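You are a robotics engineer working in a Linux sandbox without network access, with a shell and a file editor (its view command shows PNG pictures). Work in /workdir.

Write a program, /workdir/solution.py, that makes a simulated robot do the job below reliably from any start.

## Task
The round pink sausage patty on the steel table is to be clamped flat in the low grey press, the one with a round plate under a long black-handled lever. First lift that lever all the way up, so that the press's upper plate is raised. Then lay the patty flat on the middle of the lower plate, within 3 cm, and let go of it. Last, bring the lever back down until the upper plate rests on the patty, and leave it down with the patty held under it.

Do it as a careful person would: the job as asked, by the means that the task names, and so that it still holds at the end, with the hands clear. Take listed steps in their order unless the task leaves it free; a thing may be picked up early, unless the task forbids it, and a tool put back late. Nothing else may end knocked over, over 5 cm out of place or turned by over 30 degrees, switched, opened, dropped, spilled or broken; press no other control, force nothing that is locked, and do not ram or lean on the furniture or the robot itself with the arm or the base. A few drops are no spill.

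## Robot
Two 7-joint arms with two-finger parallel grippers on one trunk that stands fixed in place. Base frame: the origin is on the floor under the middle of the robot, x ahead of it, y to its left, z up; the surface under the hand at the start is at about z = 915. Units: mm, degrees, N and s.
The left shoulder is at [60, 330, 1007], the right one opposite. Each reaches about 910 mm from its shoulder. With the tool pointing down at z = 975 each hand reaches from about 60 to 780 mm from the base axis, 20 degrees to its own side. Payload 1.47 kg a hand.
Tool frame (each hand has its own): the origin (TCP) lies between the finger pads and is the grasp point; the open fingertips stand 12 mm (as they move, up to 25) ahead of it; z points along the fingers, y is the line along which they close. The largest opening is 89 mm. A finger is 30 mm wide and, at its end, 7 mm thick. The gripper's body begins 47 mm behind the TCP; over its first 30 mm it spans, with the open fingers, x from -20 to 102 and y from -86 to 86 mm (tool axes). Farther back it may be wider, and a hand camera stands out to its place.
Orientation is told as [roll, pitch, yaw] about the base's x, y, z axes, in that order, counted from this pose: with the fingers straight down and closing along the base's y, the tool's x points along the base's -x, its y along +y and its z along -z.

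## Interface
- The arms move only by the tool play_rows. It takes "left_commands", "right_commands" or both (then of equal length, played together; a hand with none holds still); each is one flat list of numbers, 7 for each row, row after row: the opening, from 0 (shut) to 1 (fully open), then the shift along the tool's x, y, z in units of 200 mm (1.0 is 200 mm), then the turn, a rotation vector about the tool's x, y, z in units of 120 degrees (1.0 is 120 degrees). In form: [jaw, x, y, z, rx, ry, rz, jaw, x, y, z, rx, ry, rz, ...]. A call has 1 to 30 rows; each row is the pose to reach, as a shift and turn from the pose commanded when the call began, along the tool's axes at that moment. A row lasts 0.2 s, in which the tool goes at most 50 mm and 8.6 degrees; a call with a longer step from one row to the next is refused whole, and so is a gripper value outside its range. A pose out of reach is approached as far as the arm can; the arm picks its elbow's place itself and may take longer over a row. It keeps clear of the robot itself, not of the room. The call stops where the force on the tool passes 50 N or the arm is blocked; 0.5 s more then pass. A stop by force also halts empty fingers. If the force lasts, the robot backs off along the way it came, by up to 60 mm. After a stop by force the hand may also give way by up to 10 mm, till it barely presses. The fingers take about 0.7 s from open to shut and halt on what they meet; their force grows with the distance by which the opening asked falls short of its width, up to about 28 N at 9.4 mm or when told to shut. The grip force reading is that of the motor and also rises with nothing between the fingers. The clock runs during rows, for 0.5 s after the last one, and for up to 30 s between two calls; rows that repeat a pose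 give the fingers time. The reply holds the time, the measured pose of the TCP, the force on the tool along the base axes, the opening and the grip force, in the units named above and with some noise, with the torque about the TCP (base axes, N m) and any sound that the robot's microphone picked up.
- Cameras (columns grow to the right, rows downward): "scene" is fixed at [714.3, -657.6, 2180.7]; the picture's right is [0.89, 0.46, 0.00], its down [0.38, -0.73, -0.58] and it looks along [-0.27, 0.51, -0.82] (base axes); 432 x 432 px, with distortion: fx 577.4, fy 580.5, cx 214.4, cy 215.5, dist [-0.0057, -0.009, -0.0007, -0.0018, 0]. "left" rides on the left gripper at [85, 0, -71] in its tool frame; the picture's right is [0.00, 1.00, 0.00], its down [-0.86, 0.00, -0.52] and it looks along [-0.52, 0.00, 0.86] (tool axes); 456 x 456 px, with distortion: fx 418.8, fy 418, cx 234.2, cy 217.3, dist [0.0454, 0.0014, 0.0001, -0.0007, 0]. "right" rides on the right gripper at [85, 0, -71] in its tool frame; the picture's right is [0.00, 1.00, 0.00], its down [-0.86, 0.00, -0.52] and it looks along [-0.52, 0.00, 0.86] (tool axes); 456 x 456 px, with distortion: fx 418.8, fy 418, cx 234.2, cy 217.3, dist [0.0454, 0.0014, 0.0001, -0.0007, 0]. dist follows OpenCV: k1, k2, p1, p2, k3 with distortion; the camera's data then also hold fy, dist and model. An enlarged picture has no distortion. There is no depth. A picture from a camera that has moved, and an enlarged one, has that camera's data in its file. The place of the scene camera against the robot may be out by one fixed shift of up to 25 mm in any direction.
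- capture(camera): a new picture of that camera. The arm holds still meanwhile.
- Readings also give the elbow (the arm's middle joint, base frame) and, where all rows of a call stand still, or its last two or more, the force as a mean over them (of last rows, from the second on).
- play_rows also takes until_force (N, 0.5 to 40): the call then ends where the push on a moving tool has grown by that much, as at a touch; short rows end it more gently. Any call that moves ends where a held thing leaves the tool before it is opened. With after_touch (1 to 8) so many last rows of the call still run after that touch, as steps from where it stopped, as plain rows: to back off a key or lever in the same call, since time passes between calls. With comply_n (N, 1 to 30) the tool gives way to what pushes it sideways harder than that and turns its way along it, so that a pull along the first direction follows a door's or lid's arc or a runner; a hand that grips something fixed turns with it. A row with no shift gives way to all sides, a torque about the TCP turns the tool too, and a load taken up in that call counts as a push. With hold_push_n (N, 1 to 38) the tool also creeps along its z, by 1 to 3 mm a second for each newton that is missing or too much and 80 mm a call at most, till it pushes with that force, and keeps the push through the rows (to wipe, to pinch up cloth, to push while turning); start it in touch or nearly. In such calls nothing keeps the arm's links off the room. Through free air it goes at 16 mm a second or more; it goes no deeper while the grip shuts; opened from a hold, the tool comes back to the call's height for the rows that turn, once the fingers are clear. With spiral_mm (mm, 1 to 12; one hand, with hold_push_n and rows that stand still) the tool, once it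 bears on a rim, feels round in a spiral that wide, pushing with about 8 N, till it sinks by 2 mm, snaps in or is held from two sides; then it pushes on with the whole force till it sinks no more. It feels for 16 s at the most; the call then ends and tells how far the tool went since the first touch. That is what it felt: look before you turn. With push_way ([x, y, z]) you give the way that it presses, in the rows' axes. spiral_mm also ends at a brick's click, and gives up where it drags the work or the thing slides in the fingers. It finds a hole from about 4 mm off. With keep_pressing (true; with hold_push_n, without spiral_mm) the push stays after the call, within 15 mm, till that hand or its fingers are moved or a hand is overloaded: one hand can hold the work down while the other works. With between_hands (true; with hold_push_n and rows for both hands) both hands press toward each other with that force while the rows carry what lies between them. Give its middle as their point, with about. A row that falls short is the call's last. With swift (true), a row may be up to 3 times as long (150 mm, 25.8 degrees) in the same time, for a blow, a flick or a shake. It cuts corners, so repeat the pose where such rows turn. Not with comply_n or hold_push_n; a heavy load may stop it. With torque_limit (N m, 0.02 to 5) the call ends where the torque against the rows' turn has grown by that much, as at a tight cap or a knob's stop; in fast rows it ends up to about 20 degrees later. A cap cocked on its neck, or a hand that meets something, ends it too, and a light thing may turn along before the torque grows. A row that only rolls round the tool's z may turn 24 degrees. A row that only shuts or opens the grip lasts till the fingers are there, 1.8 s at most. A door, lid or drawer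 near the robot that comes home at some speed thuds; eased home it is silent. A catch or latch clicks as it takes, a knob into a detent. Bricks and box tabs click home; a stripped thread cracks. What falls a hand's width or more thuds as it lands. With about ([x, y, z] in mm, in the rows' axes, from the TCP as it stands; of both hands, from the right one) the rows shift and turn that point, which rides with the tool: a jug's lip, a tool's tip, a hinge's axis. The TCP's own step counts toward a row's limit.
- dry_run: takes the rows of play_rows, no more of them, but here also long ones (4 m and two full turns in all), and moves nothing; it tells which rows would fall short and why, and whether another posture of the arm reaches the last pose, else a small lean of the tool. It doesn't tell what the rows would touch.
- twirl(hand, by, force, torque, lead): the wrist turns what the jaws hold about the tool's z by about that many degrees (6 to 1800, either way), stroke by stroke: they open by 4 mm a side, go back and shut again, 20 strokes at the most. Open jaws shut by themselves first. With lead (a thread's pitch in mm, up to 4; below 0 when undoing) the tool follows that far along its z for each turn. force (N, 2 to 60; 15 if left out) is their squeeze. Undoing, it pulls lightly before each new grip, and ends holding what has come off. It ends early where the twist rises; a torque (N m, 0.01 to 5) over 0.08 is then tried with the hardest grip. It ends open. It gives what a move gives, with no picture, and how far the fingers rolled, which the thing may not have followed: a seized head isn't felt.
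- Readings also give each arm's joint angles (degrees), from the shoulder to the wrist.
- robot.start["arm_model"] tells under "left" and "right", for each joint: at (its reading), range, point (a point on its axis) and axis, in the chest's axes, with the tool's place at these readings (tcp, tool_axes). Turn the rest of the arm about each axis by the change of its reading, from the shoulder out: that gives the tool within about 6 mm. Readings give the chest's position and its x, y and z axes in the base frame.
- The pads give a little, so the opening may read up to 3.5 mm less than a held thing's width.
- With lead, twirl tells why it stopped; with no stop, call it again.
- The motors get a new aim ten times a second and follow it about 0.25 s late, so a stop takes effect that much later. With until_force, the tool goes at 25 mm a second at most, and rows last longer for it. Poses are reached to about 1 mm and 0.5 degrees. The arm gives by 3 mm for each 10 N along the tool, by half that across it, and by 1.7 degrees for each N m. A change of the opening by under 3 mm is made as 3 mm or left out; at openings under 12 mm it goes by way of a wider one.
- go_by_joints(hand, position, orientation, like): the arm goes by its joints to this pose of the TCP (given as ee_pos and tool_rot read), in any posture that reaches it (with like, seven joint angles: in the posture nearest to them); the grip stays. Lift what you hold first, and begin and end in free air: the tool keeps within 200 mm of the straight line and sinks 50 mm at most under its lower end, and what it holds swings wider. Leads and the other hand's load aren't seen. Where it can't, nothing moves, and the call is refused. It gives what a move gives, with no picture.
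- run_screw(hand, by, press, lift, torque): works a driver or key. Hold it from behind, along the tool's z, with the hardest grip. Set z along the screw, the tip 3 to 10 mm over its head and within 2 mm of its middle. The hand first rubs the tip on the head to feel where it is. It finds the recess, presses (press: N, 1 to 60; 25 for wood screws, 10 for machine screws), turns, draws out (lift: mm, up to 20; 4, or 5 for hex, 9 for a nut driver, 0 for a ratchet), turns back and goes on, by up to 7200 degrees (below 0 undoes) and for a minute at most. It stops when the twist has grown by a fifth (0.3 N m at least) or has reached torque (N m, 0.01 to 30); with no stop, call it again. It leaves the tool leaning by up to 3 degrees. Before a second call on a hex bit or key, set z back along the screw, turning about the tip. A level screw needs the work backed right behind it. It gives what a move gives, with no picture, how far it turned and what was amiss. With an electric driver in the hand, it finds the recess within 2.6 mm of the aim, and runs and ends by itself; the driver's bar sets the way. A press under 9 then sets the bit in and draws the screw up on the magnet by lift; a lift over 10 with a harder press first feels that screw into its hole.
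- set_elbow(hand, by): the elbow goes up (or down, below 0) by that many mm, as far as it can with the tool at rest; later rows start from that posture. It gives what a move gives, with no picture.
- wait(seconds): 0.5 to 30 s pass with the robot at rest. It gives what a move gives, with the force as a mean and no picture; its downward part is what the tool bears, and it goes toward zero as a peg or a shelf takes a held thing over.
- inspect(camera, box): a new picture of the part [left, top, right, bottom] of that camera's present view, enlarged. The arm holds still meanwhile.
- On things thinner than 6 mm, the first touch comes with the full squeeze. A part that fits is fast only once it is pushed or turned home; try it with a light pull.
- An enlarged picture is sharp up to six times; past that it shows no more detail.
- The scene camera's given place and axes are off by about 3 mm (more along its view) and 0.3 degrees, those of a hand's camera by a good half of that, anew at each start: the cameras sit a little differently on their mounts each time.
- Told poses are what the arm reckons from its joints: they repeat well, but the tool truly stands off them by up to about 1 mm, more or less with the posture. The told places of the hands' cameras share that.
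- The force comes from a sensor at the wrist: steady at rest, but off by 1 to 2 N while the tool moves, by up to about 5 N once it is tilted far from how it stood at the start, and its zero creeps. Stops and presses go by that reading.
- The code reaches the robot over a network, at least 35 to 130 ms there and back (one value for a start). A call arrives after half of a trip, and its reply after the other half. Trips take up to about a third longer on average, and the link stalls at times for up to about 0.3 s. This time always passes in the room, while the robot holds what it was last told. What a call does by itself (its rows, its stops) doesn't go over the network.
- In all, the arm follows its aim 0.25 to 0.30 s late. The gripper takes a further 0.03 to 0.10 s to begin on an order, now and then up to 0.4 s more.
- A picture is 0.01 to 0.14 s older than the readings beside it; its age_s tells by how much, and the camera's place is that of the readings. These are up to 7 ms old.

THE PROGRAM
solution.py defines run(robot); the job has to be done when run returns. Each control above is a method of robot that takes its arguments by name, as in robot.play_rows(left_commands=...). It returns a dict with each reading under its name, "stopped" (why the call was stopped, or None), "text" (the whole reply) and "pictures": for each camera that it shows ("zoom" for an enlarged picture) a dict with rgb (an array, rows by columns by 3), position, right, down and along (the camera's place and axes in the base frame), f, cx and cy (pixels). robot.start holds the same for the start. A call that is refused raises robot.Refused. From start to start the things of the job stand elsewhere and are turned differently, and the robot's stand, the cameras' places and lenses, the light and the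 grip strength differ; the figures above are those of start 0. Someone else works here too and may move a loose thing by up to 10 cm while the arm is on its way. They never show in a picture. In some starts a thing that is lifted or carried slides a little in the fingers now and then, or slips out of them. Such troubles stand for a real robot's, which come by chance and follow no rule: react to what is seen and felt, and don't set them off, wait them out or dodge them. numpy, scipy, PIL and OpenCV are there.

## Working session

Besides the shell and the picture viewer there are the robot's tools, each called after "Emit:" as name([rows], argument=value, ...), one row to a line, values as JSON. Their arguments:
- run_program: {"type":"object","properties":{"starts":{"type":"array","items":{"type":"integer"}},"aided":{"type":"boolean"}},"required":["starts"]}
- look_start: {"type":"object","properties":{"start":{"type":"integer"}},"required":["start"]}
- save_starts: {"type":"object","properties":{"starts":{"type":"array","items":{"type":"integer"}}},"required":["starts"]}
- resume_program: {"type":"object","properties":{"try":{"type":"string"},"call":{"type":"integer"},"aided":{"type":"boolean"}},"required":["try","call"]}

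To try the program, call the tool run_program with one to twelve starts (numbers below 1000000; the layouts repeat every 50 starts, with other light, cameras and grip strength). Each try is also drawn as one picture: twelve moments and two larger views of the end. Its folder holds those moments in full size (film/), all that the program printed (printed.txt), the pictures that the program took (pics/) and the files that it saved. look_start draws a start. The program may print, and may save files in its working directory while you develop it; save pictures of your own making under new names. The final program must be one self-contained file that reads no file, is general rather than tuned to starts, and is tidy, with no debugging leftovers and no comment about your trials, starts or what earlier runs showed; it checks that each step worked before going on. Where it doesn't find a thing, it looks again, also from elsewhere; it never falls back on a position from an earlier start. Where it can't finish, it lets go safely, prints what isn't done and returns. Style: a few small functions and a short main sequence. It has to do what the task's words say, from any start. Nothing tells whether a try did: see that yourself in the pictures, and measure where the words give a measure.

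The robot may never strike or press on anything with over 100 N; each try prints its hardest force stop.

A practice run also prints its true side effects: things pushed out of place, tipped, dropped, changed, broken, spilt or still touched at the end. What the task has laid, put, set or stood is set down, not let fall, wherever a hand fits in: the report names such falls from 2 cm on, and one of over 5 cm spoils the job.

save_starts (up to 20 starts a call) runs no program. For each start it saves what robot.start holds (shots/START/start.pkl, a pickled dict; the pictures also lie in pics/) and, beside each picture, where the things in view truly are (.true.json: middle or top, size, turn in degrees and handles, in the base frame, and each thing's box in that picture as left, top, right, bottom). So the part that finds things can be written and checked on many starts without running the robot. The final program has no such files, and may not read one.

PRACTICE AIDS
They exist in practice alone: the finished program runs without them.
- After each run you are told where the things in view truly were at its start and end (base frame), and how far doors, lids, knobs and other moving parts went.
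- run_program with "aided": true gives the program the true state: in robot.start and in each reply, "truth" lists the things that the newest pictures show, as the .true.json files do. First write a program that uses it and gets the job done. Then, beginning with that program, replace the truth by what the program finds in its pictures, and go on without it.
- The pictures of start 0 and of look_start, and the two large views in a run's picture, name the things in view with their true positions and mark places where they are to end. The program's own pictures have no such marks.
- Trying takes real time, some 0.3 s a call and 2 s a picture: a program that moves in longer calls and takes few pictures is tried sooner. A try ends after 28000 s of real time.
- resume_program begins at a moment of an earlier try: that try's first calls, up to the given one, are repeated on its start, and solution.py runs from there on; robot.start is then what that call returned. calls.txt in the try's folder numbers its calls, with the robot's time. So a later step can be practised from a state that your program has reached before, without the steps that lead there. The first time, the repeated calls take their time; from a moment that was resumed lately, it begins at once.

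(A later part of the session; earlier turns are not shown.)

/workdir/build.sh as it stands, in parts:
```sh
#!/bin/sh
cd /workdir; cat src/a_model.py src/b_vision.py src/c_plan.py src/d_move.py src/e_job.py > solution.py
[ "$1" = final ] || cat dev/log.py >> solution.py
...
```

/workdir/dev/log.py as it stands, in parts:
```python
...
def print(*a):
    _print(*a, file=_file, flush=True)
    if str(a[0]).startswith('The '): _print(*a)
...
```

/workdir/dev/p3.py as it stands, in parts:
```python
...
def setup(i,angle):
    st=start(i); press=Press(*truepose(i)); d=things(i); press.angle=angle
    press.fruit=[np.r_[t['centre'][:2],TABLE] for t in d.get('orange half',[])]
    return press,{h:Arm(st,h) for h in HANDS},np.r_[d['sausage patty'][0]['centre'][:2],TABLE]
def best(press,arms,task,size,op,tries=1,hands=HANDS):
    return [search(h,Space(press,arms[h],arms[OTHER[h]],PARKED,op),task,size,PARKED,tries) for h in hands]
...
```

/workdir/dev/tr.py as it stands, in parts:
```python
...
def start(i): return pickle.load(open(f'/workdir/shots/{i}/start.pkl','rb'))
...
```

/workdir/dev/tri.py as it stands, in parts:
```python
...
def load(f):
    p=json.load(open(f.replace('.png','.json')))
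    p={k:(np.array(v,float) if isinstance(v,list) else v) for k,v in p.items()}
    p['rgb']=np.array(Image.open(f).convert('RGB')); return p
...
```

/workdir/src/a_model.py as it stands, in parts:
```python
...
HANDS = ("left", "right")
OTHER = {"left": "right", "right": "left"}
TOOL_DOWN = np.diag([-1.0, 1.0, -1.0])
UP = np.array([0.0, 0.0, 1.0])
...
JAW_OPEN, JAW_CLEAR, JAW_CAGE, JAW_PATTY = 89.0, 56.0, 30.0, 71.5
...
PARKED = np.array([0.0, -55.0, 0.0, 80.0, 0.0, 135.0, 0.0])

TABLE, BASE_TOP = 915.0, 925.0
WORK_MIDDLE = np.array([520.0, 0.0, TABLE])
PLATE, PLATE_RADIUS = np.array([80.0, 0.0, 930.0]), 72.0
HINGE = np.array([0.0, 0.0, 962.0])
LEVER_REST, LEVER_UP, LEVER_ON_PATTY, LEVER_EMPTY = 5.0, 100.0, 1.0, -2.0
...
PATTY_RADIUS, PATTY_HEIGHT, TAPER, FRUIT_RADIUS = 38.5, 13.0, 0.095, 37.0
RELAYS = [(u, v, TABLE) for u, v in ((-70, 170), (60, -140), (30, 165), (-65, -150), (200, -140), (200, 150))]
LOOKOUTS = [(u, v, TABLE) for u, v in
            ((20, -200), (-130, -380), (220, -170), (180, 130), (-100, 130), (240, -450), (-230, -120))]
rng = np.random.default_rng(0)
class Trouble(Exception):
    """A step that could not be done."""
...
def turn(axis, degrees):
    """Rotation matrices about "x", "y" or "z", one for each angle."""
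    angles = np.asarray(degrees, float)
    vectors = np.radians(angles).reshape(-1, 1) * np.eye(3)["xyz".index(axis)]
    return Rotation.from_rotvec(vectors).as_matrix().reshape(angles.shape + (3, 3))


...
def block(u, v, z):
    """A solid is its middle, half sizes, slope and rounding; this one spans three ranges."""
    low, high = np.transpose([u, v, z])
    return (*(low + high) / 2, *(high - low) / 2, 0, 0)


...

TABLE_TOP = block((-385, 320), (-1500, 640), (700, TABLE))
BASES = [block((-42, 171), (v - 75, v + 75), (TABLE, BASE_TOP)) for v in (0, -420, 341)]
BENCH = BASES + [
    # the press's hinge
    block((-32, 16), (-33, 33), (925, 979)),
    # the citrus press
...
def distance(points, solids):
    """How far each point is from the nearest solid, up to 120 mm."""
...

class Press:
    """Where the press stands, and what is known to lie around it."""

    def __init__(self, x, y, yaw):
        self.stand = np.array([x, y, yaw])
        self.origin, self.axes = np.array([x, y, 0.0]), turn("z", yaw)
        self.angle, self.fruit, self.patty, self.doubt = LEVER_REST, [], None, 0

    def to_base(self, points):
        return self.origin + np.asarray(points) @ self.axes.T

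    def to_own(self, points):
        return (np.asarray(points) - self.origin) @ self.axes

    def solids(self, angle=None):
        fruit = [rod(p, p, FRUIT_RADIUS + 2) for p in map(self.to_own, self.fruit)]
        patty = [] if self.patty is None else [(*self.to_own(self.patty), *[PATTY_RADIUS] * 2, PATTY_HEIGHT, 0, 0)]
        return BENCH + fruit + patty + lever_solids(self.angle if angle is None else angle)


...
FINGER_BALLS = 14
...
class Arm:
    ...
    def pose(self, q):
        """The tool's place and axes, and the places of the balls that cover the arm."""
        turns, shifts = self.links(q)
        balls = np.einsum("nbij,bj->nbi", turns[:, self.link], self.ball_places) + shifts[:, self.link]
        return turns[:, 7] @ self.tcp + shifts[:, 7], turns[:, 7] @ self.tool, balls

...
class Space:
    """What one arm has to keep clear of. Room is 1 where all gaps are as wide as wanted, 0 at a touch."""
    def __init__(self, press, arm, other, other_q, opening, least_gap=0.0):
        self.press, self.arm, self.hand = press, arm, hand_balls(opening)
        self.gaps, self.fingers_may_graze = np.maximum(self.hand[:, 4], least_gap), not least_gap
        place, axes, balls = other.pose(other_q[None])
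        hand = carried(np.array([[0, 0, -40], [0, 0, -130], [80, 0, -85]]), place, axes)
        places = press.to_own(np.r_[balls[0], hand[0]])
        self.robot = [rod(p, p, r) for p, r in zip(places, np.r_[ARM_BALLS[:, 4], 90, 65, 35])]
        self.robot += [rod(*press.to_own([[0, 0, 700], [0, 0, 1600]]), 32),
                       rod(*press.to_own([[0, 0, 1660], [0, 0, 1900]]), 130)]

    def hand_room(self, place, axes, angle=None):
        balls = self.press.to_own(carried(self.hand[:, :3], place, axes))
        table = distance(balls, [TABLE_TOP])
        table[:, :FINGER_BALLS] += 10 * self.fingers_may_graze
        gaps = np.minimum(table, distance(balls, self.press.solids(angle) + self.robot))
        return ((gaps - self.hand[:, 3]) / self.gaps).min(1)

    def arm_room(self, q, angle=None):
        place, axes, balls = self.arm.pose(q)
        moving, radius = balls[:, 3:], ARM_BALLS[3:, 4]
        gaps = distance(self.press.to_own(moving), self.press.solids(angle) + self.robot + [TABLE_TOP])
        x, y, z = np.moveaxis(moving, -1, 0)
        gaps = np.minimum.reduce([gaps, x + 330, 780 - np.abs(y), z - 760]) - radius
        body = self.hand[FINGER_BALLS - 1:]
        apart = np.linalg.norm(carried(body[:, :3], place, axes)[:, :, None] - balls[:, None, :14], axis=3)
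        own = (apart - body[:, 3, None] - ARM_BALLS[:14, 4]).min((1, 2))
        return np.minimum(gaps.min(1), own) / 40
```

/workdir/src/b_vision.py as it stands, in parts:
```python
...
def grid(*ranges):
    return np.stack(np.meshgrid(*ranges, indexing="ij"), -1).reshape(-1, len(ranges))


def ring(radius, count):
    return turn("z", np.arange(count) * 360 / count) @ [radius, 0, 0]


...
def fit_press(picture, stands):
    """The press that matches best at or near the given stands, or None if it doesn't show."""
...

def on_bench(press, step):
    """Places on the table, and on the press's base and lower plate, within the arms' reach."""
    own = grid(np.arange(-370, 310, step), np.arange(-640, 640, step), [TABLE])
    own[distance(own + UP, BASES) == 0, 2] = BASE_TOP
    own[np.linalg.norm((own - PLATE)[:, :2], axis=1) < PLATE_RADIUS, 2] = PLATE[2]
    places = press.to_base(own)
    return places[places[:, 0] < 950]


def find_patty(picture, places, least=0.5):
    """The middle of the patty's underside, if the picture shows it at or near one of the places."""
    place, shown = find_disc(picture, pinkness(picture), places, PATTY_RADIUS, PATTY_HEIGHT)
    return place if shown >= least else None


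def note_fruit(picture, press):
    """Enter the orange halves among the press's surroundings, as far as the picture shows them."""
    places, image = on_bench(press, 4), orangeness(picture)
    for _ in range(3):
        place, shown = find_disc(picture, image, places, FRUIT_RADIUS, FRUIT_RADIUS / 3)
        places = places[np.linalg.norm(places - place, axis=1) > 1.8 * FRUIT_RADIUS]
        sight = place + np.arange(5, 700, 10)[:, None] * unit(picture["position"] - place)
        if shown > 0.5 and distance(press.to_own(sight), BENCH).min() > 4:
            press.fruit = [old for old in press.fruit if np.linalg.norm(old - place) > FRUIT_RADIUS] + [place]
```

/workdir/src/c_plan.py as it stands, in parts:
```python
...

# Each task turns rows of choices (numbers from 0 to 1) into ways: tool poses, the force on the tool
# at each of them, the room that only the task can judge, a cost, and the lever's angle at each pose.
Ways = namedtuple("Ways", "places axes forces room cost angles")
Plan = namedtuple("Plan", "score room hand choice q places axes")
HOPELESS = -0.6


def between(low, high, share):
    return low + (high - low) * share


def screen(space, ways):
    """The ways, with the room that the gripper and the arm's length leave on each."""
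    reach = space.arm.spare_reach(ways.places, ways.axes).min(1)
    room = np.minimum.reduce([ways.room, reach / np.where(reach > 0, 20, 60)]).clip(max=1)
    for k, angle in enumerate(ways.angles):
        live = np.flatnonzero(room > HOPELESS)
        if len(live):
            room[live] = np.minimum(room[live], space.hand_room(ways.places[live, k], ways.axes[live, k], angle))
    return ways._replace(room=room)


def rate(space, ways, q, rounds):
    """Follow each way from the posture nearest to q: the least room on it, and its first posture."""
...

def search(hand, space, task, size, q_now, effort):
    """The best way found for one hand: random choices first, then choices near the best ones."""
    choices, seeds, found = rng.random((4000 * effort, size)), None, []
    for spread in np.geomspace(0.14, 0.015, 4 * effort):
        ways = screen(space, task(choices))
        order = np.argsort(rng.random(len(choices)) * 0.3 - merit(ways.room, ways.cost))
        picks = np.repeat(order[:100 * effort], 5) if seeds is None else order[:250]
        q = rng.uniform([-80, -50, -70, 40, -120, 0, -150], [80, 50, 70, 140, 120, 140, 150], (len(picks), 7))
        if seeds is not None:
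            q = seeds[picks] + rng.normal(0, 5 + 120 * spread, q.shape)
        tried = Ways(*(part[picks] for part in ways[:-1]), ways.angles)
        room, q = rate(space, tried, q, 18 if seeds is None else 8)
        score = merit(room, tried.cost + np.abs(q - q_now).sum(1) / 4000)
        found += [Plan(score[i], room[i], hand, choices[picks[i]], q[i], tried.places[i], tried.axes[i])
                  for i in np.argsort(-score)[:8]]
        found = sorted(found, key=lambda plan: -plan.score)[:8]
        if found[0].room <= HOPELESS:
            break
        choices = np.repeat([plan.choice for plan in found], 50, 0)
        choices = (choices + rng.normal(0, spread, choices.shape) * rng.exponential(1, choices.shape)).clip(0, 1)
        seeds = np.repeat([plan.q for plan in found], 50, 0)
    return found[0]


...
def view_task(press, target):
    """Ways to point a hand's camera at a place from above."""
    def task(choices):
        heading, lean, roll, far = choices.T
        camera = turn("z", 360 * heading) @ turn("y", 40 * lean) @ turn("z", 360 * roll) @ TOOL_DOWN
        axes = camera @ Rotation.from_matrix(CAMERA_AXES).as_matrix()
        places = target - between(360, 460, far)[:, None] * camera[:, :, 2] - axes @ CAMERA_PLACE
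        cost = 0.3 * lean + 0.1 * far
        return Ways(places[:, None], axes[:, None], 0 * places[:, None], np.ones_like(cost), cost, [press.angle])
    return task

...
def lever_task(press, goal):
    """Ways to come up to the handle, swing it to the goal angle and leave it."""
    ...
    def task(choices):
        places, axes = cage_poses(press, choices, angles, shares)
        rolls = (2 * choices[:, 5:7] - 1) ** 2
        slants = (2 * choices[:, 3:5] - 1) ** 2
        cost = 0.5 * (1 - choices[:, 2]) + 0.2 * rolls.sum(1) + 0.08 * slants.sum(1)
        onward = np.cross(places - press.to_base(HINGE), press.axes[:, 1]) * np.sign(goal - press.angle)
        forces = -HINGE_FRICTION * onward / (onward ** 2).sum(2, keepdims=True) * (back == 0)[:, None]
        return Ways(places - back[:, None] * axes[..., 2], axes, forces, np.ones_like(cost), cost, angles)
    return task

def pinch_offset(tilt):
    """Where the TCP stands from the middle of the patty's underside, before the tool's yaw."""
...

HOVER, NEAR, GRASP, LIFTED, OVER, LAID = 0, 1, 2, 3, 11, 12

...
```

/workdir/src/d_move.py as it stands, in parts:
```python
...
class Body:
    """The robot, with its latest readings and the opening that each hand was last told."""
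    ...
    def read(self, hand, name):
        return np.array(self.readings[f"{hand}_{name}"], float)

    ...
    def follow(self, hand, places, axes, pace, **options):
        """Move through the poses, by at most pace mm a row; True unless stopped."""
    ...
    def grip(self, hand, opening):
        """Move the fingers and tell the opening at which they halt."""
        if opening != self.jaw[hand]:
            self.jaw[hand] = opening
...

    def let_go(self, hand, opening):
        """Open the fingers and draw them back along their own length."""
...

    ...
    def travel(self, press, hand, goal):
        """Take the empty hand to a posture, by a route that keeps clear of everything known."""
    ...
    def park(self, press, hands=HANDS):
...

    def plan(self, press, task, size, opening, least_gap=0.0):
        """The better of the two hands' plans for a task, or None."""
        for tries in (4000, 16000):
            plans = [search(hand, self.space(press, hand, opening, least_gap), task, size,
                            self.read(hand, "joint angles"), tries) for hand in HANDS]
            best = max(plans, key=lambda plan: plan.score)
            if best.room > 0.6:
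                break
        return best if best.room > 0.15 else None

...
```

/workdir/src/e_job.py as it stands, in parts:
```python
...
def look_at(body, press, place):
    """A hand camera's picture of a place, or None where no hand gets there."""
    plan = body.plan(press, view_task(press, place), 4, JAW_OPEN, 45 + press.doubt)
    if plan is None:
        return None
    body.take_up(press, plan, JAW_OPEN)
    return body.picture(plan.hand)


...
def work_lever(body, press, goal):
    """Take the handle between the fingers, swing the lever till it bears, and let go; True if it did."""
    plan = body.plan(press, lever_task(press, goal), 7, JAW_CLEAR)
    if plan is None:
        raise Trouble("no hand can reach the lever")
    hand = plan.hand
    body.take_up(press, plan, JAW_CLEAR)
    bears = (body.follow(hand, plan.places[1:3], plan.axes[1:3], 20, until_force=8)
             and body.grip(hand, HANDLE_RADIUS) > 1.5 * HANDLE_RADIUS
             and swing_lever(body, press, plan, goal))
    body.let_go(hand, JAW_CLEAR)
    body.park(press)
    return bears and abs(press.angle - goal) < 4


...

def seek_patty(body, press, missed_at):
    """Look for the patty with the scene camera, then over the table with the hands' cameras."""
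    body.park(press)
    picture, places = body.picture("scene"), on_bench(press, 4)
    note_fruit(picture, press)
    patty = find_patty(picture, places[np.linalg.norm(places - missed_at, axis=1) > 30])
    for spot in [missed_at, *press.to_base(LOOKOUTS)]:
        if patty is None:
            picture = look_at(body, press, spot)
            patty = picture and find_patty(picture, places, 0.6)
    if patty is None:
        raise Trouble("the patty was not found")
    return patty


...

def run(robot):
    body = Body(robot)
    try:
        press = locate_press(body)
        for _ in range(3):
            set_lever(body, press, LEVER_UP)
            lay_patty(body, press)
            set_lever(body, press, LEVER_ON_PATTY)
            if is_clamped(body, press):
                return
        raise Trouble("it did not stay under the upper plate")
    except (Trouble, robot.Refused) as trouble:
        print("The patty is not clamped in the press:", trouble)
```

```bash
cd /workdir; python3 - <<'E'
def sub(s,a,b,n=1):
    assert s.count(a)>=1,a
    return s.replace(a,b)
s=open('src/a_model.py').read()
s=sub(s,'''TABLE_TOP = block((-385, 320), (-1500, 640), (700, TABLE))
BASES = [block((-42, 171), (v - 75, v + 75), (TABLE, BASE_TOP)) for v in (0, -420, 341)]
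BENCH = BASES + [
''','''BASES = [block((-42, 171), (v - 75, v + 75), (TABLE, BASE_TOP)) for v in (0, -420, 341)]
FLOORS = BASES + [block((-385, TABLE_FRONT), (-1500, 640), (700, TABLE))]
BENCH = [
''')
s=sub(s,"TABLE, BASE_TOP = 915.0, 925.0","TABLE, BASE_TOP, TABLE_FRONT = 915.0, 925.0, 320.0")
s=sub(s,'''class Press:
''','''def rest_height(places):
    """How high a patty's middle lies there: on the table, a base or the lower plate, or across an edge."""
    off_base = distance(places * [1, 1, 0] + TABLE * UP, BASES)
    off_plate = np.linalg.norm((places - PLATE)[..., :2], axis=-1) - PLATE_RADIUS
    return np.maximum(np.interp(off_base, [15, PATTY_RADIUS], [BASE_TOP, TABLE]),
                      np.interp(off_plate, [15, PATTY_RADIUS], [PLATE[2], TABLE]))


class Press:
''')
s=sub(s,"        self.gaps, self.fingers_may_graze = np.maximum(self.hand[:, 4], least_gap), not least_gap\n",
"        self.gaps = np.maximum(self.hand[:, 4], least_gap)\n        self.graze = np.outer(self.gaps < 10, 6 * UP)\n")
s=sub(s,'''        table = distance(balls, [TABLE_TOP])
        table[:, :FINGER_BALLS] += 10 * self.fingers_may_graze
        gaps = np.minimum(table, distance(balls, self.press.solids(angle) + self.robot))
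''','''        floor = distance(balls + self.graze, FLOORS)
        gaps = np.minimum(floor, distance(balls, self.press.solids(angle) + self.robot))
''')
s=sub(s,"self.robot + [TABLE_TOP]","self.robot + FLOORS")
open('src/a_model.py','w').write(s)

s=open('src/b_vision.py').read()
s=sub(s,'''def on_bench(press, step):
    """Places on the table, and on the press's base and lower plate, within the arms' reach."""
    own = grid(np.arange(-370, 310, step), np.arange(-640, 640, step), [TABLE])
    own[distance(own + UP, BASES) == 0, 2] = BASE_TOP
    own[np.linalg.norm((own - PLATE)[:, :2], axis=1) < PLATE_RADIUS, 2] = PLATE[2]
    places = press.to_base(own)
    return places[places[:, 0] < 950]
''','''def on_bench(press, near=WORK_MIDDLE, within=1000):
    """Places on the table, and on the press's base and lower plate, at which a thing may lie."""
    own = grid(np.arange(-370, TABLE_FRONT, 4), np.arange(-640, 640, 4), [TABLE])
    own[:, 2] = rest_height(own)
    places = press.to_base(own)
    return places[(places[:, 0] < 950) & (np.linalg.norm(places - near, axis=1) < within)]


def apart_from(places, spots, gap):
    for spot in spots:
        places = places[np.linalg.norm(places - spot, axis=1) > gap]
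    return places
''')
s=sub(s,"on_bench(press, 4)","on_bench(press)")
s=sub(s,"places = places[np.linalg.norm(places - place, axis=1) > 1.8 * FRUIT_RADIUS]","places = apart_from(places, [place], 1.8 * FRUIT_RADIUS)")
s=sub(s,"distance(press.to_own(sight), BENCH)","distance(press.to_own(sight), BENCH + BASES)")
open('src/b_vision.py','w').write(s)

s=open('src/c_plan.py').read()
s=sub(s,'''# Each task turns rows of choices (numbers from 0 to 1) into ways: tool poses, the force on the tool
# at each of them, the room that only the task can judge, a cost, and the lever's angle at each pose.
''','''# A task turns rows of choices (numbers from 0 to 1) into ways: tool poses, the force on the tool at
# each of them, the room that only the task can judge, a cost, and the lever's angle at each pose.
Task = namedtuple("Task", "ways size opening least_gap", defaults=[0.0])
''')
s=sub(s,"HOPELESS = -0.6\n","HOPELESS, LEAST_ROOM = -0.6, 0.15\n# ever harder searches, each with the room that makes the next one needless\nEFFORTS = ((1, 0.9), (4, 0.7), (6, 0.55), (6, 0.4), (6, 0.0))\n")
s=sub(s,"def search(hand, space, task, size, q_now, effort)","def search(hand, space, task, q_now, effort)")
s=sub(s,"rng.random((4000 * effort, size))","rng.random((4000 * effort, task.size))")
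s=sub(s,"screen(space, task(choices))","screen(space, task.ways(choices))")
s=sub(s,"np.minimum.reduce([ways.room, reach / np.where(reach > 0, 20, 60)])","np.minimum(ways.room, reach / np.where(reach > 0, 20, 60))")
s=sub(s,"def task(choices)","def ways(choices)")
s=sub(s,"cost, [press.angle])\n    return task","cost, [press.angle])\n    return Task(ways, 4, JAW_OPEN, 45 + press.doubt)")
s=sub(s,"cost, angles)\n    return task","cost, angles)\n    return Task(ways, 7, JAW_CLEAR)")
a=s.index("HOVER, NEAR")
s=s[:a]+'''def judge_track(press, track, closing):
    """The room for the patty on each track, and a cost for passing over things or pinching along a slope."""
    own = press.to_own(track[:, LIFTED + 1:OVER])
    rim = own[:, :, None] + ring(PATTY_RADIUS - 6, 12) + 6 * UP
    gap = np.minimum(distance(rim, press.solids()).min(2) - 6, TABLE_FRONT - 15 - own[..., 0])
    overhang = 1 - distance(own * [1, 1, 0] + BASE_TOP * UP, press.solids()) / PATTY_RADIUS
    left, right = (rest_height(press.to_own(track[:, GRASP] + side * closing)) for side in (-25, 25))
    return gap.min(1) / 8, 2 * overhang.clip(0).mean(1) + np.abs(left - right) / 5


HOVER, NEAR, GRASP, LIFTED, OVER, LAID = 0, 1, 2, 3, 11, 12


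def patty_task(press, patty, goal):
    """Ways to pinch the patty by its rim, carry it flat and low to the goal or just beside it, and leave it."""
    shares = np.r_[0, 0, 0, np.linspace(0, 1, 9), 1, 1, 1]
    back = np.r_[85, 35, np.zeros(11), 40, 85]

    def ways(choices):
        tilt, yaw, swing, high, bow_x, bow_y, aside, side = choices.T
        tilt, swing = between(-52, 52, tilt), between(-130, 130, swing)
        bow = np.c_[between(-170, 170, bow_x), between(-170, 170, bow_y), 0 * high]
        aside = np.maximum(2 * aside - 1, 0)
        end = goal + 14 * aside[:, None] * turn("z", 360 * side)[:, :, 0]
        track = between(patty, end[:, None], shares[:, None]) + bow[:, None] * (4 * shares * (1 - shares))[:, None]
        track[:, LIFTED:OVER + 1, 2] = TABLE + between(27, 45, high)[:, None]
        heading = turn("z", between(-200, 200, yaw)[:, None] + swing[:, None] * shares)
        axes = heading @ (turn("y", tilt) @ TOOL_DOWN)[:, None]
        places = track + np.einsum("ntij,nj->nti", heading, pinch_offset(tilt)) - back[:, None] * axes[..., 2]
        room, cost = judge_track(press, track, axes[:, GRASP, :, 1])
        cost += 0.4 * (tilt / 50) ** 2 + 0.1 * (swing / 130) ** 2 + np.linalg.norm(bow, axis=1) / 1500
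        return Ways(places, axes, 0 * places, room, cost + 0.12 * high + 0.3 * aside, [press.angle] * len(shares))
    return Task(ways, 8, JAW_OPEN)
'''
open('src/c_plan.py','w').write(s)

s=open('src/d_move.py').read()
a=s.index("    def plan(")
s=s[:a]+'''    def plan(self, press, task, efforts=EFFORTS):
        """The better of the two hands' plans for a task, or None."""
        plans = []
        for effort, enough in efforts:
            plans += [search(hand, self.space(press, hand, task.opening, task.least_gap), task,
                             self.read(hand, "joint angles"), effort) for hand in HANDS]
            best = max(plans, key=lambda plan: plan.score)
            if best.room > enough:
                break
        return best if best.room > LEAST_ROOM else None

    def take_up(self, press, plan, opening):
        """Go to the first pose of a plan, with the other arm out of the way."""
        self.park(press, [OTHER[plan.hand]])
        self.grip(plan.hand, opening)
        self.travel(press, plan.hand, plan.q)
'''
open('src/d_move.py','w').write(s)

s=open('src/e_job.py').read()
s=sub(s,"body.plan(press, view_task(press, place), 4, JAW_OPEN, 45 + press.doubt)","body.plan(press, view_task(press, place))")
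s=sub(s,"body.plan(press, lever_task(press, goal), 7, JAW_CLEAR)","body.plan(press, lever_task(press, goal))")
s=sub(s,"    for _ in range(3):\n        done = work_lever","    for _ in range(5):\n        done = work_lever")
a=s.index("def seek_patty")
s=s[:a]+'''def seek_patty(body, press, hint, misses):
    """Look for the patty with the scene camera, then with the hands' cameras: at the hint, then all over."""
    body.park(press)
    picture = body.picture("scene")
    note_fruit(picture, press)
    patty = find_patty(picture, apart_from(on_bench(press), misses, 30))
    for spot in [hint, *press.to_base(LOOKOUTS)]:
        if patty is None:
            picture = look_at(body, press, spot)
            patty = picture and find_patty(picture, on_bench(press), 0.6)
    if patty is None:
        raise Trouble("it was not found")
    return patty


def plan_carry(body, press, patty):
    """A plan and its goal: the plate or, where that is tight, a free spot from which the plate can be served."""
    plate = goal = press.to_base(PLATE)
    plan = body.plan(press, patty_task(press, patty, plate))
    room = plan.room if plan else 0
    for spot in apart_from(press.to_base(RELAYS), [patty, *press.fruit], 80):
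        if room > 0.5:
            break
        onward = body.plan(press, patty_task(press, spot, plate), EFFORTS[:2])
        first = onward and body.plan(press, patty_task(press, patty, spot), EFFORTS[:2])
        if first and min(first.room, onward.room) - 0.1 > room:
            plan, goal, room = first, spot, min(first.room, onward.room) - 0.1
    return plan, goal


def home_in(body, press, plan, patty, goal):
    """Fit the plan to the patty as the hand sees it, come nearer, and see that it is still there; else None."""
    hand, space = plan.hand, body.space(press, plan.hand, JAW_OPEN)
    picture = body.picture(hand)
    note_fruit(picture, press)
    seen = find_patty(picture, on_bench(press, patty, 200))
    if seen is None or np.linalg.norm(seen - patty) > 20:
        return None
    ways = screen(space, patty_task(press, seen, goal).ways(plan.choice[None]))
    if rate(space, ways, body.read(hand, "joint angles")[None], 10)[0][0] < min(0.35, plan.room / 3):
        return None
    if body.follow(hand, ways.places[0, :GRASP], plan.axes[:GRASP], 15, until_force=8):
        again = find_patty(body.picture(hand), on_bench(press, seen, 200))
        if again is not None and (np.abs((again - seen) @ plan.axes[GRASP]) < [10, 3, 10]).all():
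            return plan._replace(places=ways.places[0])
    body.follow(hand, ways.places[0, HOVER], plan.axes[HOVER], 15)
    return None


def ease_down(body, hand, place, axes):
    """Move the last stretch slowly, and stop at a touch; True if that was at the place."""
    for _ in range(2):
        body.follow(hand, place, axes, 2, until_force=4)
        if np.linalg.norm(body.pose(hand)[0] - place) < 5:
            return True
    return False


def pinch_patty(body, plan):
    """Lower the open fingers round the patty and close them lightly; True if it is between them."""
    hand, places, axes = plan.hand, plan.places, plan.axes
    body.follow(hand, between(places[NEAR], places[GRASP], 0.5), axes[GRASP], 5, until_force=4)
    return (ease_down(body, hand, places[GRASP], axes[GRASP])
            and any(body.grip(hand, opening) > opening + 1.3 for opening in (JAW_PATTY, JAW_PATTY - 3.1)))


def carry_patty(body, plan, goal):
    """Carry the held patty over the goal and lower it; if the way is barred, lower it where it is."""
    hand, places, axes = plan.hand, plan.places, plan.axes
    if (body.follow(hand, places[LIFTED], axes[LIFTED], 8)
            and body.follow(hand, places[LIFTED + 1:OVER + 1], axes[LIFTED + 1:OVER + 1], 20)):
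        end = places[LAID] - 2 * UP
    else:
        end = np.r_[body.pose(hand)[0][:2], places[LAID, 2] - goal[2] + TABLE]
    if body.read(hand, "opening") > body.jaw[hand] + 0.7:
        ease_down(body, hand, end, body.pose(hand)[1])


def move_patty(body, press, patty):
    """Take the patty toward the plate once. Gives where it was looked for afterwards, and where it showed."""
    plan, goal = plan_carry(body, press, patty)
    if plan is None:
        return patty, None
    hand = plan.hand
    body.take_up(press, plan, JAW_OPEN)
    plan = home_in(body, press, plan, patty, goal)
    if plan is not None:
        if pinch_patty(body, plan):
            carry_patty(body, plan, goal)
        patty = np.r_[body.pose(hand)[0][:2], TABLE]
        body.let_go(hand, JAW_OPEN)
    return patty, find_patty(body.picture(hand), on_bench(press, patty, 200))


def lay_patty(body, press):
    """Get the patty onto the middle of the lower plate, and see it lying there."""
    plate, patty, misses = press.to_base(PLATE), None, []
    hint, press.patty = plate if press.patty is None else press.patty, None
    for _ in range(25):
        if patty is None:
            patty = seek_patty(body, press, hint, misses)
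        if np.linalg.norm(patty - plate) < NEAR_ENOUGH:
            return
        hint, patty = move_patty(body, press, patty)
        if patty is None:
            misses.append(hint)
        if len(misses) > 7:
            break
    raise Trouble("it could not be brought onto the plate")


def is_clamped(body, press):
    """The lever came to bear before the plates met, and the patty doesn't show beside them."""
    plate = press.to_base(PLATE)
    press.patty = find_patty(body.picture("scene"), apart_from(on_bench(press, plate, 140), [plate], 30), 0.6)
    return press.patty is None and press.angle > LEVER_EMPTY + 0.5


'''+s[s.index("def run("):]
open('src/e_job.py','w').write(s)
s=open('src/a_model.py').read()
s=sub(s,"PLATE, PLATE_RADIUS = np.array([80.0, 0.0, 930.0]), 72.0","PLATE, PLATE_RADIUS, NEAR_ENOUGH = np.array([80.0, 0.0, 930.0]), 72.0, 20.0")
open('src/a_model.py','w').write(s)
s=open('dev/p3.py').read()
s=s[:s.index('def best')]+'''def best(press,arms,task,effort=1,hands=HANDS):
    return [search(h,Space(press,arms[h],arms[OTHER[h]],PARKED,task.opening,task.least_gap),task,PARKED,effort) for h in hands]
'''
open('dev/p3.py','w').write(s)
E
cat > dev/p8.py <<'E'
from p3 import *
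exec(open('/workdir/src/d_move.py').read()); exec(open('/workdir/src/e_job.py').read())
FR={7:[[746.8,-218.1],[726.1,-133.1]],23:[[690.5,-54.5],[659.7,30.3]],30:[[743.,-53],[708.9,31.3]]}
class R: pass
def world(i):
    press,arms,patty=setup(i,5); r=R(); r.start=dict(start(i))
    for h in HANDS: r.start[h+'_joint angles']=PARKED
    body=Body(r)
    pic=load(f'/workdir/shots/{i}/pics/000_scene.png'); far=fit_press(pic,press.stand+rng.uniform(-1,1,(8000,3))*[45,45,3])
    if far: pic['position']=pic['position']+press.to_base(PLATE)-far.to_base(PLATE)
    note_fruit(pic,press)
    return body,press,patty
def sh(p): return 'NONE' if p is None else f'{p.hand[0]} {p.room:.2f} {(p.choice*100).round().astype(int)}'
if __name__=='__main__':
  for i in (ALL[int(sys.argv[1])::2] if len(sys.argv)==2 else map(int,sys.argv[1:])):
    body,press,patty=world(i); press.patty=patty; t0=time.time()
    up=body.plan(press,lever_task(press,100)); press.patty=None; press.angle=100
    p,g=plan_carry(body,press,patty); down=body.plan(press,lever_task(press,1))
    print(i,len(press.fruit),'up',sh(up),'| patty',sh(p),press.to_own(g)[:2].round(),'| down',sh(down),'%.0fs'%(time.time()-t0),flush=True)
E
./build.sh; cd dev; (OMP_NUM_THREADS=1 python3 p8.py 0 > /tmp/a.txt 2>&1) & (OMP_NUM_THREADS=1 python3 p8.py 1 > /tmp/b.txt 2>&1); wait; sort -n /tmp/a.txt /tmp/b.txt | sed -E 's/ +/ /g'
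```

```text
0 2 up l 1.00 [83 76 96 41 55 30 88] | patty l 0.98 [30 73 4 64 67 77 47 88] [80. -0.] | down l 0.99 [ 99 61 100 61 39 80 24] 4s
1 2 up l 1.00 [100 76 100 43 59 40 83] | patty l 1.00 [39 52 57 23 37 24 9 51] [80. 0.] | down l 1.00 [ 53 71 100 49 44 79 29] 4s
2 2 up l 1.00 [100 98 100 39 52 36 82] | patty l 1.00 [41 68 30 0 49 74 28 79] [80. 0.] | down l 1.00 [ 63 78 100 55 41 82 29] 4s
3 2 up l 0.97 [88 95 99 41 37 15 82] | patty r 1.00 [47 35 60 0 51 51 15 85] [80. -0.] | down l 1.00 [ 70 81 100 43 40 85 11] 4s
4 2 up l 1.00 [ 86 96 100 48 48 38 81] | patty l 1.00 [44 65 31 17 42 61 14 82] [80. 0.] | down l 1.00 [ 87 100 100 50 49 88 31] 4s
5 2 up l 1.00 [ 85 99 100 48 48 42 82] | patty l 1.00 [72 72 65 88 29 72 15 77] [80. 0.] | down l 1.00 [ 67 99 100 50 47 80 33] 4s
6 4 up l 1.00 [ 69 65 100 42 41 26 89] | patty l 1.00 [42 70 35 0 32 51 45 25] [80. 0.] | down l 0.97 [67 62 98 48 44 81 16] 4s
7 2 up l 0.41 [ 41 0 0 84 25 100 78] | patty r 0.57 [90 4 89 69 23 26 98 90] [80. -0.] | down l 0.74 [43 20 49 44 83 96 94] 39s
8 2 up l 1.00 [ 74 76 100 46 51 38 81] | patty l 1.00 [ 44 62 43 3 46 47 0 100] [80. 0.] | down l 1.00 [ 73 64 100 37 47 83 32] 4s
9 3 up l 1.00 [97 75 99 43 35 47 81] | patty l 1.00 [35 63 31 29 52 62 36 67] [80. -0.] | down l 1.00 [71 93 83 38 61 88 22] 4s
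10 2 up l 1.00 [ 98 86 100 45 50 36 80] | patty l 1.00 [44 60 35 7 48 61 35 92] [80. 0.] | down l 1.00 [ 51 59 100 37 47 84 12] 4s
11 2 up l 1.00 [ 69 96 100 41 52 14 81] | patty l 1.00 [46 57 51 0 43 53 17 47] [80. -0.] | down l 1.00 [97 66 98 52 41 85 24] 4s
12 2 up l 1.00 [ 86 83 100 42 66 21 83] | patty l 1.00 [39 75 17 15 38 53 51 25] [80. 0.] | down l 1.00 [65 77 86 69 46 79 6] 4s
13 2 up l 1.00 [ 53 74 100 41 66 2 80] | patty r 1.00 [36 41 49 21 40 47 0 57] [80. 0.] | down l 1.00 [87 88 96 69 39 77 9] 4s
14 2 up l 1.00 [ 77 59 100 46 50 50 81] | patty l 1.00 [ 44 65 31 0 41 51 21 100] [80. 0.] | down l 1.00 [ 58 54 100 50 48 81 33] 4s
15 2 up l 1.00 [ 70 90 100 44 62 16 82] | patty l 1.00 [45 62 38 0 48 51 41 0] [80. -0.] | down l 1.00 [87 57 99 50 40 81 18] 4s
16 2 up l 0.99 [ 79 100 100 40 66 15 78] | patty l 1.00 [44 58 42 0 41 41 38 45] [80. -0.] | down l 1.00 [ 66 66 100 51 38 88 9] 4s
17 2 up l 1.00 [100 59 90 45 53 29 81] | patty l 1.00 [45 50 43 0 48 51 45 76] [80. 0.] | down l 1.00 [ 56 100 98 51 53 82 28] 4s
18 2 up l 1.00 [ 69 91 100 45 53 23 80] | patty l 1.00 [49 58 52 3 28 53 25 5] [80. -0.] | down l 1.00 [ 84 55 100 48 42 80 25] 4s
19 2 up l 1.00 [ 77 97 100 49 35 37 81] | patty l 1.00 [ 44 55 42 0 43 60 0 100] [80. -0.] | down l 1.00 [ 70 64 100 36 46 85 34] 4s
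20 3 up l 1.00 [ 99 82 100 43 49 30 83] | patty l 1.00 [47 52 57 0 48 54 10 67] [80. -0.] | down l 1.00 [100 91 100 53 43 83 24] 4s
21 2 up r 1.00 [51 99 98 67 33 45 86] | patty r 1.00 [ 41 44 45 0 45 44 9 100] [80. 0.] | down l 1.00 [ 55 63 100 50 45 87 34] 4s
22 2 up l 1.00 [100 75 100 44 51 34 80] | patty r 1.00 [45 39 51 0 49 49 21 27] [80. -0.] | down l 1.00 [57 67 99 51 47 84 31] 4s
23 2 up l 0.65 [ 2 3 43 82 36 100 83] | patty l 1.00 [31 46 67 81 51 57 55 74] [-70. 170.] | down l 0.88 [ 13 5 100 65 83 93 86] 35s
24 2 up l 1.00 [78 73 99 43 48 33 85] | patty l 1.00 [44 59 35 0 44 56 32 77] [80. 0.] | down l 1.00 [ 82 63 100 46 46 86 36] 4s
25 2 up l 1.00 [ 74 100 100 40 46 18 92] | patty l 1.00 [40 60 34 46 48 68 0 35] [80. -0.] | down l 1.00 [ 61 78 100 43 53 89 29] 4s
26 2 up l 1.00 [99 80 95 39 57 30 82] | patty r 1.00 [72 97 66 45 47 44 46 36] [80. -0.] | down l 1.00 [ 68 100 96 42 41 85 19] 4s
27 2 up l 1.00 [ 67 83 100 42 44 41 86] | patty l 1.00 [68 5 32 25 25 47 25 44] [80. -0.] | down l 1.00 [ 66 76 100 49 43 81 28] 4s
28 2 up l 1.00 [ 78 75 100 44 51 32 82] | patty l 1.00 [46 59 30 1 55 91 13 30] [80. 0.] | down l 1.00 [ 57 76 100 44 44 87 25] 4s
29 2 up l 1.00 [ 72 80 100 41 52 37 81] | patty l 1.00 [44 58 34 11 43 62 35 50] [80. 0.] | down l 0.97 [ 66 79 100 60 45 81 25] 4s
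30 2 up l 0.72 [ 19 1 86 83 48 100 82] | patty l 1.00 [ 74 80 62 71 56 100 37 16] [-70. 170.] | down l 0.84 [ 8 9 95 59 84 99 87] 30s
31 2 up l 1.00 [ 62 53 100 44 40 32 86] | patty r 1.00 [49 36 58 9 46 52 2 97] [80. -0.] | down l 1.00 [ 74 98 100 49 43 88 28] 4s
33 2 up l 1.00 [ 95 92 100 45 49 13 79] | patty l 1.00 [43 57 43 2 44 46 16 71] [80. 0.] | down l 1.00 [100 81 100 53 40 85 26] 4s
34 2 up l 0.99 [95 89 99 40 49 32 80] | patty l 0.99 [72 0 40 25 13 44 31 70] [80. 0.] | down l 1.00 [ 84 97 100 66 42 85 15] 4s
35 2 up l 1.00 [ 51 58 100 49 36 45 82] | patty l 1.00 [31 62 30 18 38 46 48 95] [80. 0.] | down l 1.00 [ 85 82 100 42 50 87 31] 4s
36 4 up l 1.00 [100 100 100 44 53 38 84] | patty r 1.00 [45 32 63 6 53 48 0 86] [80. -0.] | down l 1.00 [ 72 63 100 50 46 81 29] 4s
37 2 up l 1.00 [ 69 59 100 40 63 17 80] | patty l 1.00 [46 65 45 0 49 53 25 74] [80. 0.] | down l 1.00 [ 81 100 100 50 38 82 9] 4s
38 2 up l 1.00 [ 50 84 100 41 42 26 85] | patty l 1.00 [39 63 36 17 41 62 35 32] [80. 0.] | down l 1.00 [ 68 100 100 43 44 87 32] 4s
39 2 up l 0.99 [ 59 60 100 48 46 34 82] | patty l 1.00 [39 63 28 0 55 58 11 43] [80. -0.] | down l 1.00 [ 59 74 100 50 48 82 30] 4s
40 2 up l 1.00 [100 65 100 44 54 31 89] | patty l 1.00 [33 73 18 19 27 45 16 79] [80. -0.] | down l 1.00 [ 88 52 100 50 44 79 30] 4s
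41 2 up l 1.00 [ 65 58 100 43 35 44 81] | patty l 0.68 [28 66 19 18 49 53 26 39] [80. 0.] | down l 1.00 [ 94 67 100 45 43 84 28] 18s
42 2 up l 1.00 [ 58 75 100 48 37 35 82] | patty l 1.00 [39 57 38 1 50 61 29 98] [80. 0.] | down l 1.00 [ 98 78 100 46 49 84 33] 4s
43 2 up l 1.00 [ 57 100 98 39 34 47 81] | patty l 1.00 [70 0 37 28 18 53 0 78] [80. 0.] | down l 1.00 [ 55 77 100 45 52 84 39] 4s
44 2 up l 1.00 [ 91 84 100 41 62 34 81] | patty l 1.00 [43 69 32 33 43 51 35 36] [80. -0.] | down l 1.00 [ 67 84 100 59 43 89 18] 4s
45 2 up l 1.00 [ 85 67 100 40 39 33 84] | patty l 1.00 [36 71 20 9 38 42 28 97] [80. 0.] | down l 1.00 [ 81 54 100 35 49 85 27] 4s
46 2 up l 1.00 [100 73 100 46 48 22 82] | patty l 1.00 [45 55 54 0 31 71 46 97] [80. -0.] | down l 1.00 [100 73 99 50 40 80 27] 4s
47 2 up l 1.00 [ 80 68 100 41 49 33 83] | patty l 1.00 [44 56 44 50 30 32 43 20] [80. -0.] | down l 0.99 [ 66 85 100 51 44 80 23] 4s
48 2 up l 1.00 [ 62 56 100 40 51 38 83] | patty l 1.00 [48 65 39 5 37 44 31 11] [80. 0.] | down l 1.00 [ 74 57 100 58 43 82 21] 4s
49 2 up l 1.00 [ 90 77 100 39 53 30 82] | patty l 1.00 [45 52 46 0 47 51 0 9] [80. -0.] | down l 1.00 [89 75 97 37 41 83 24] 4s
```

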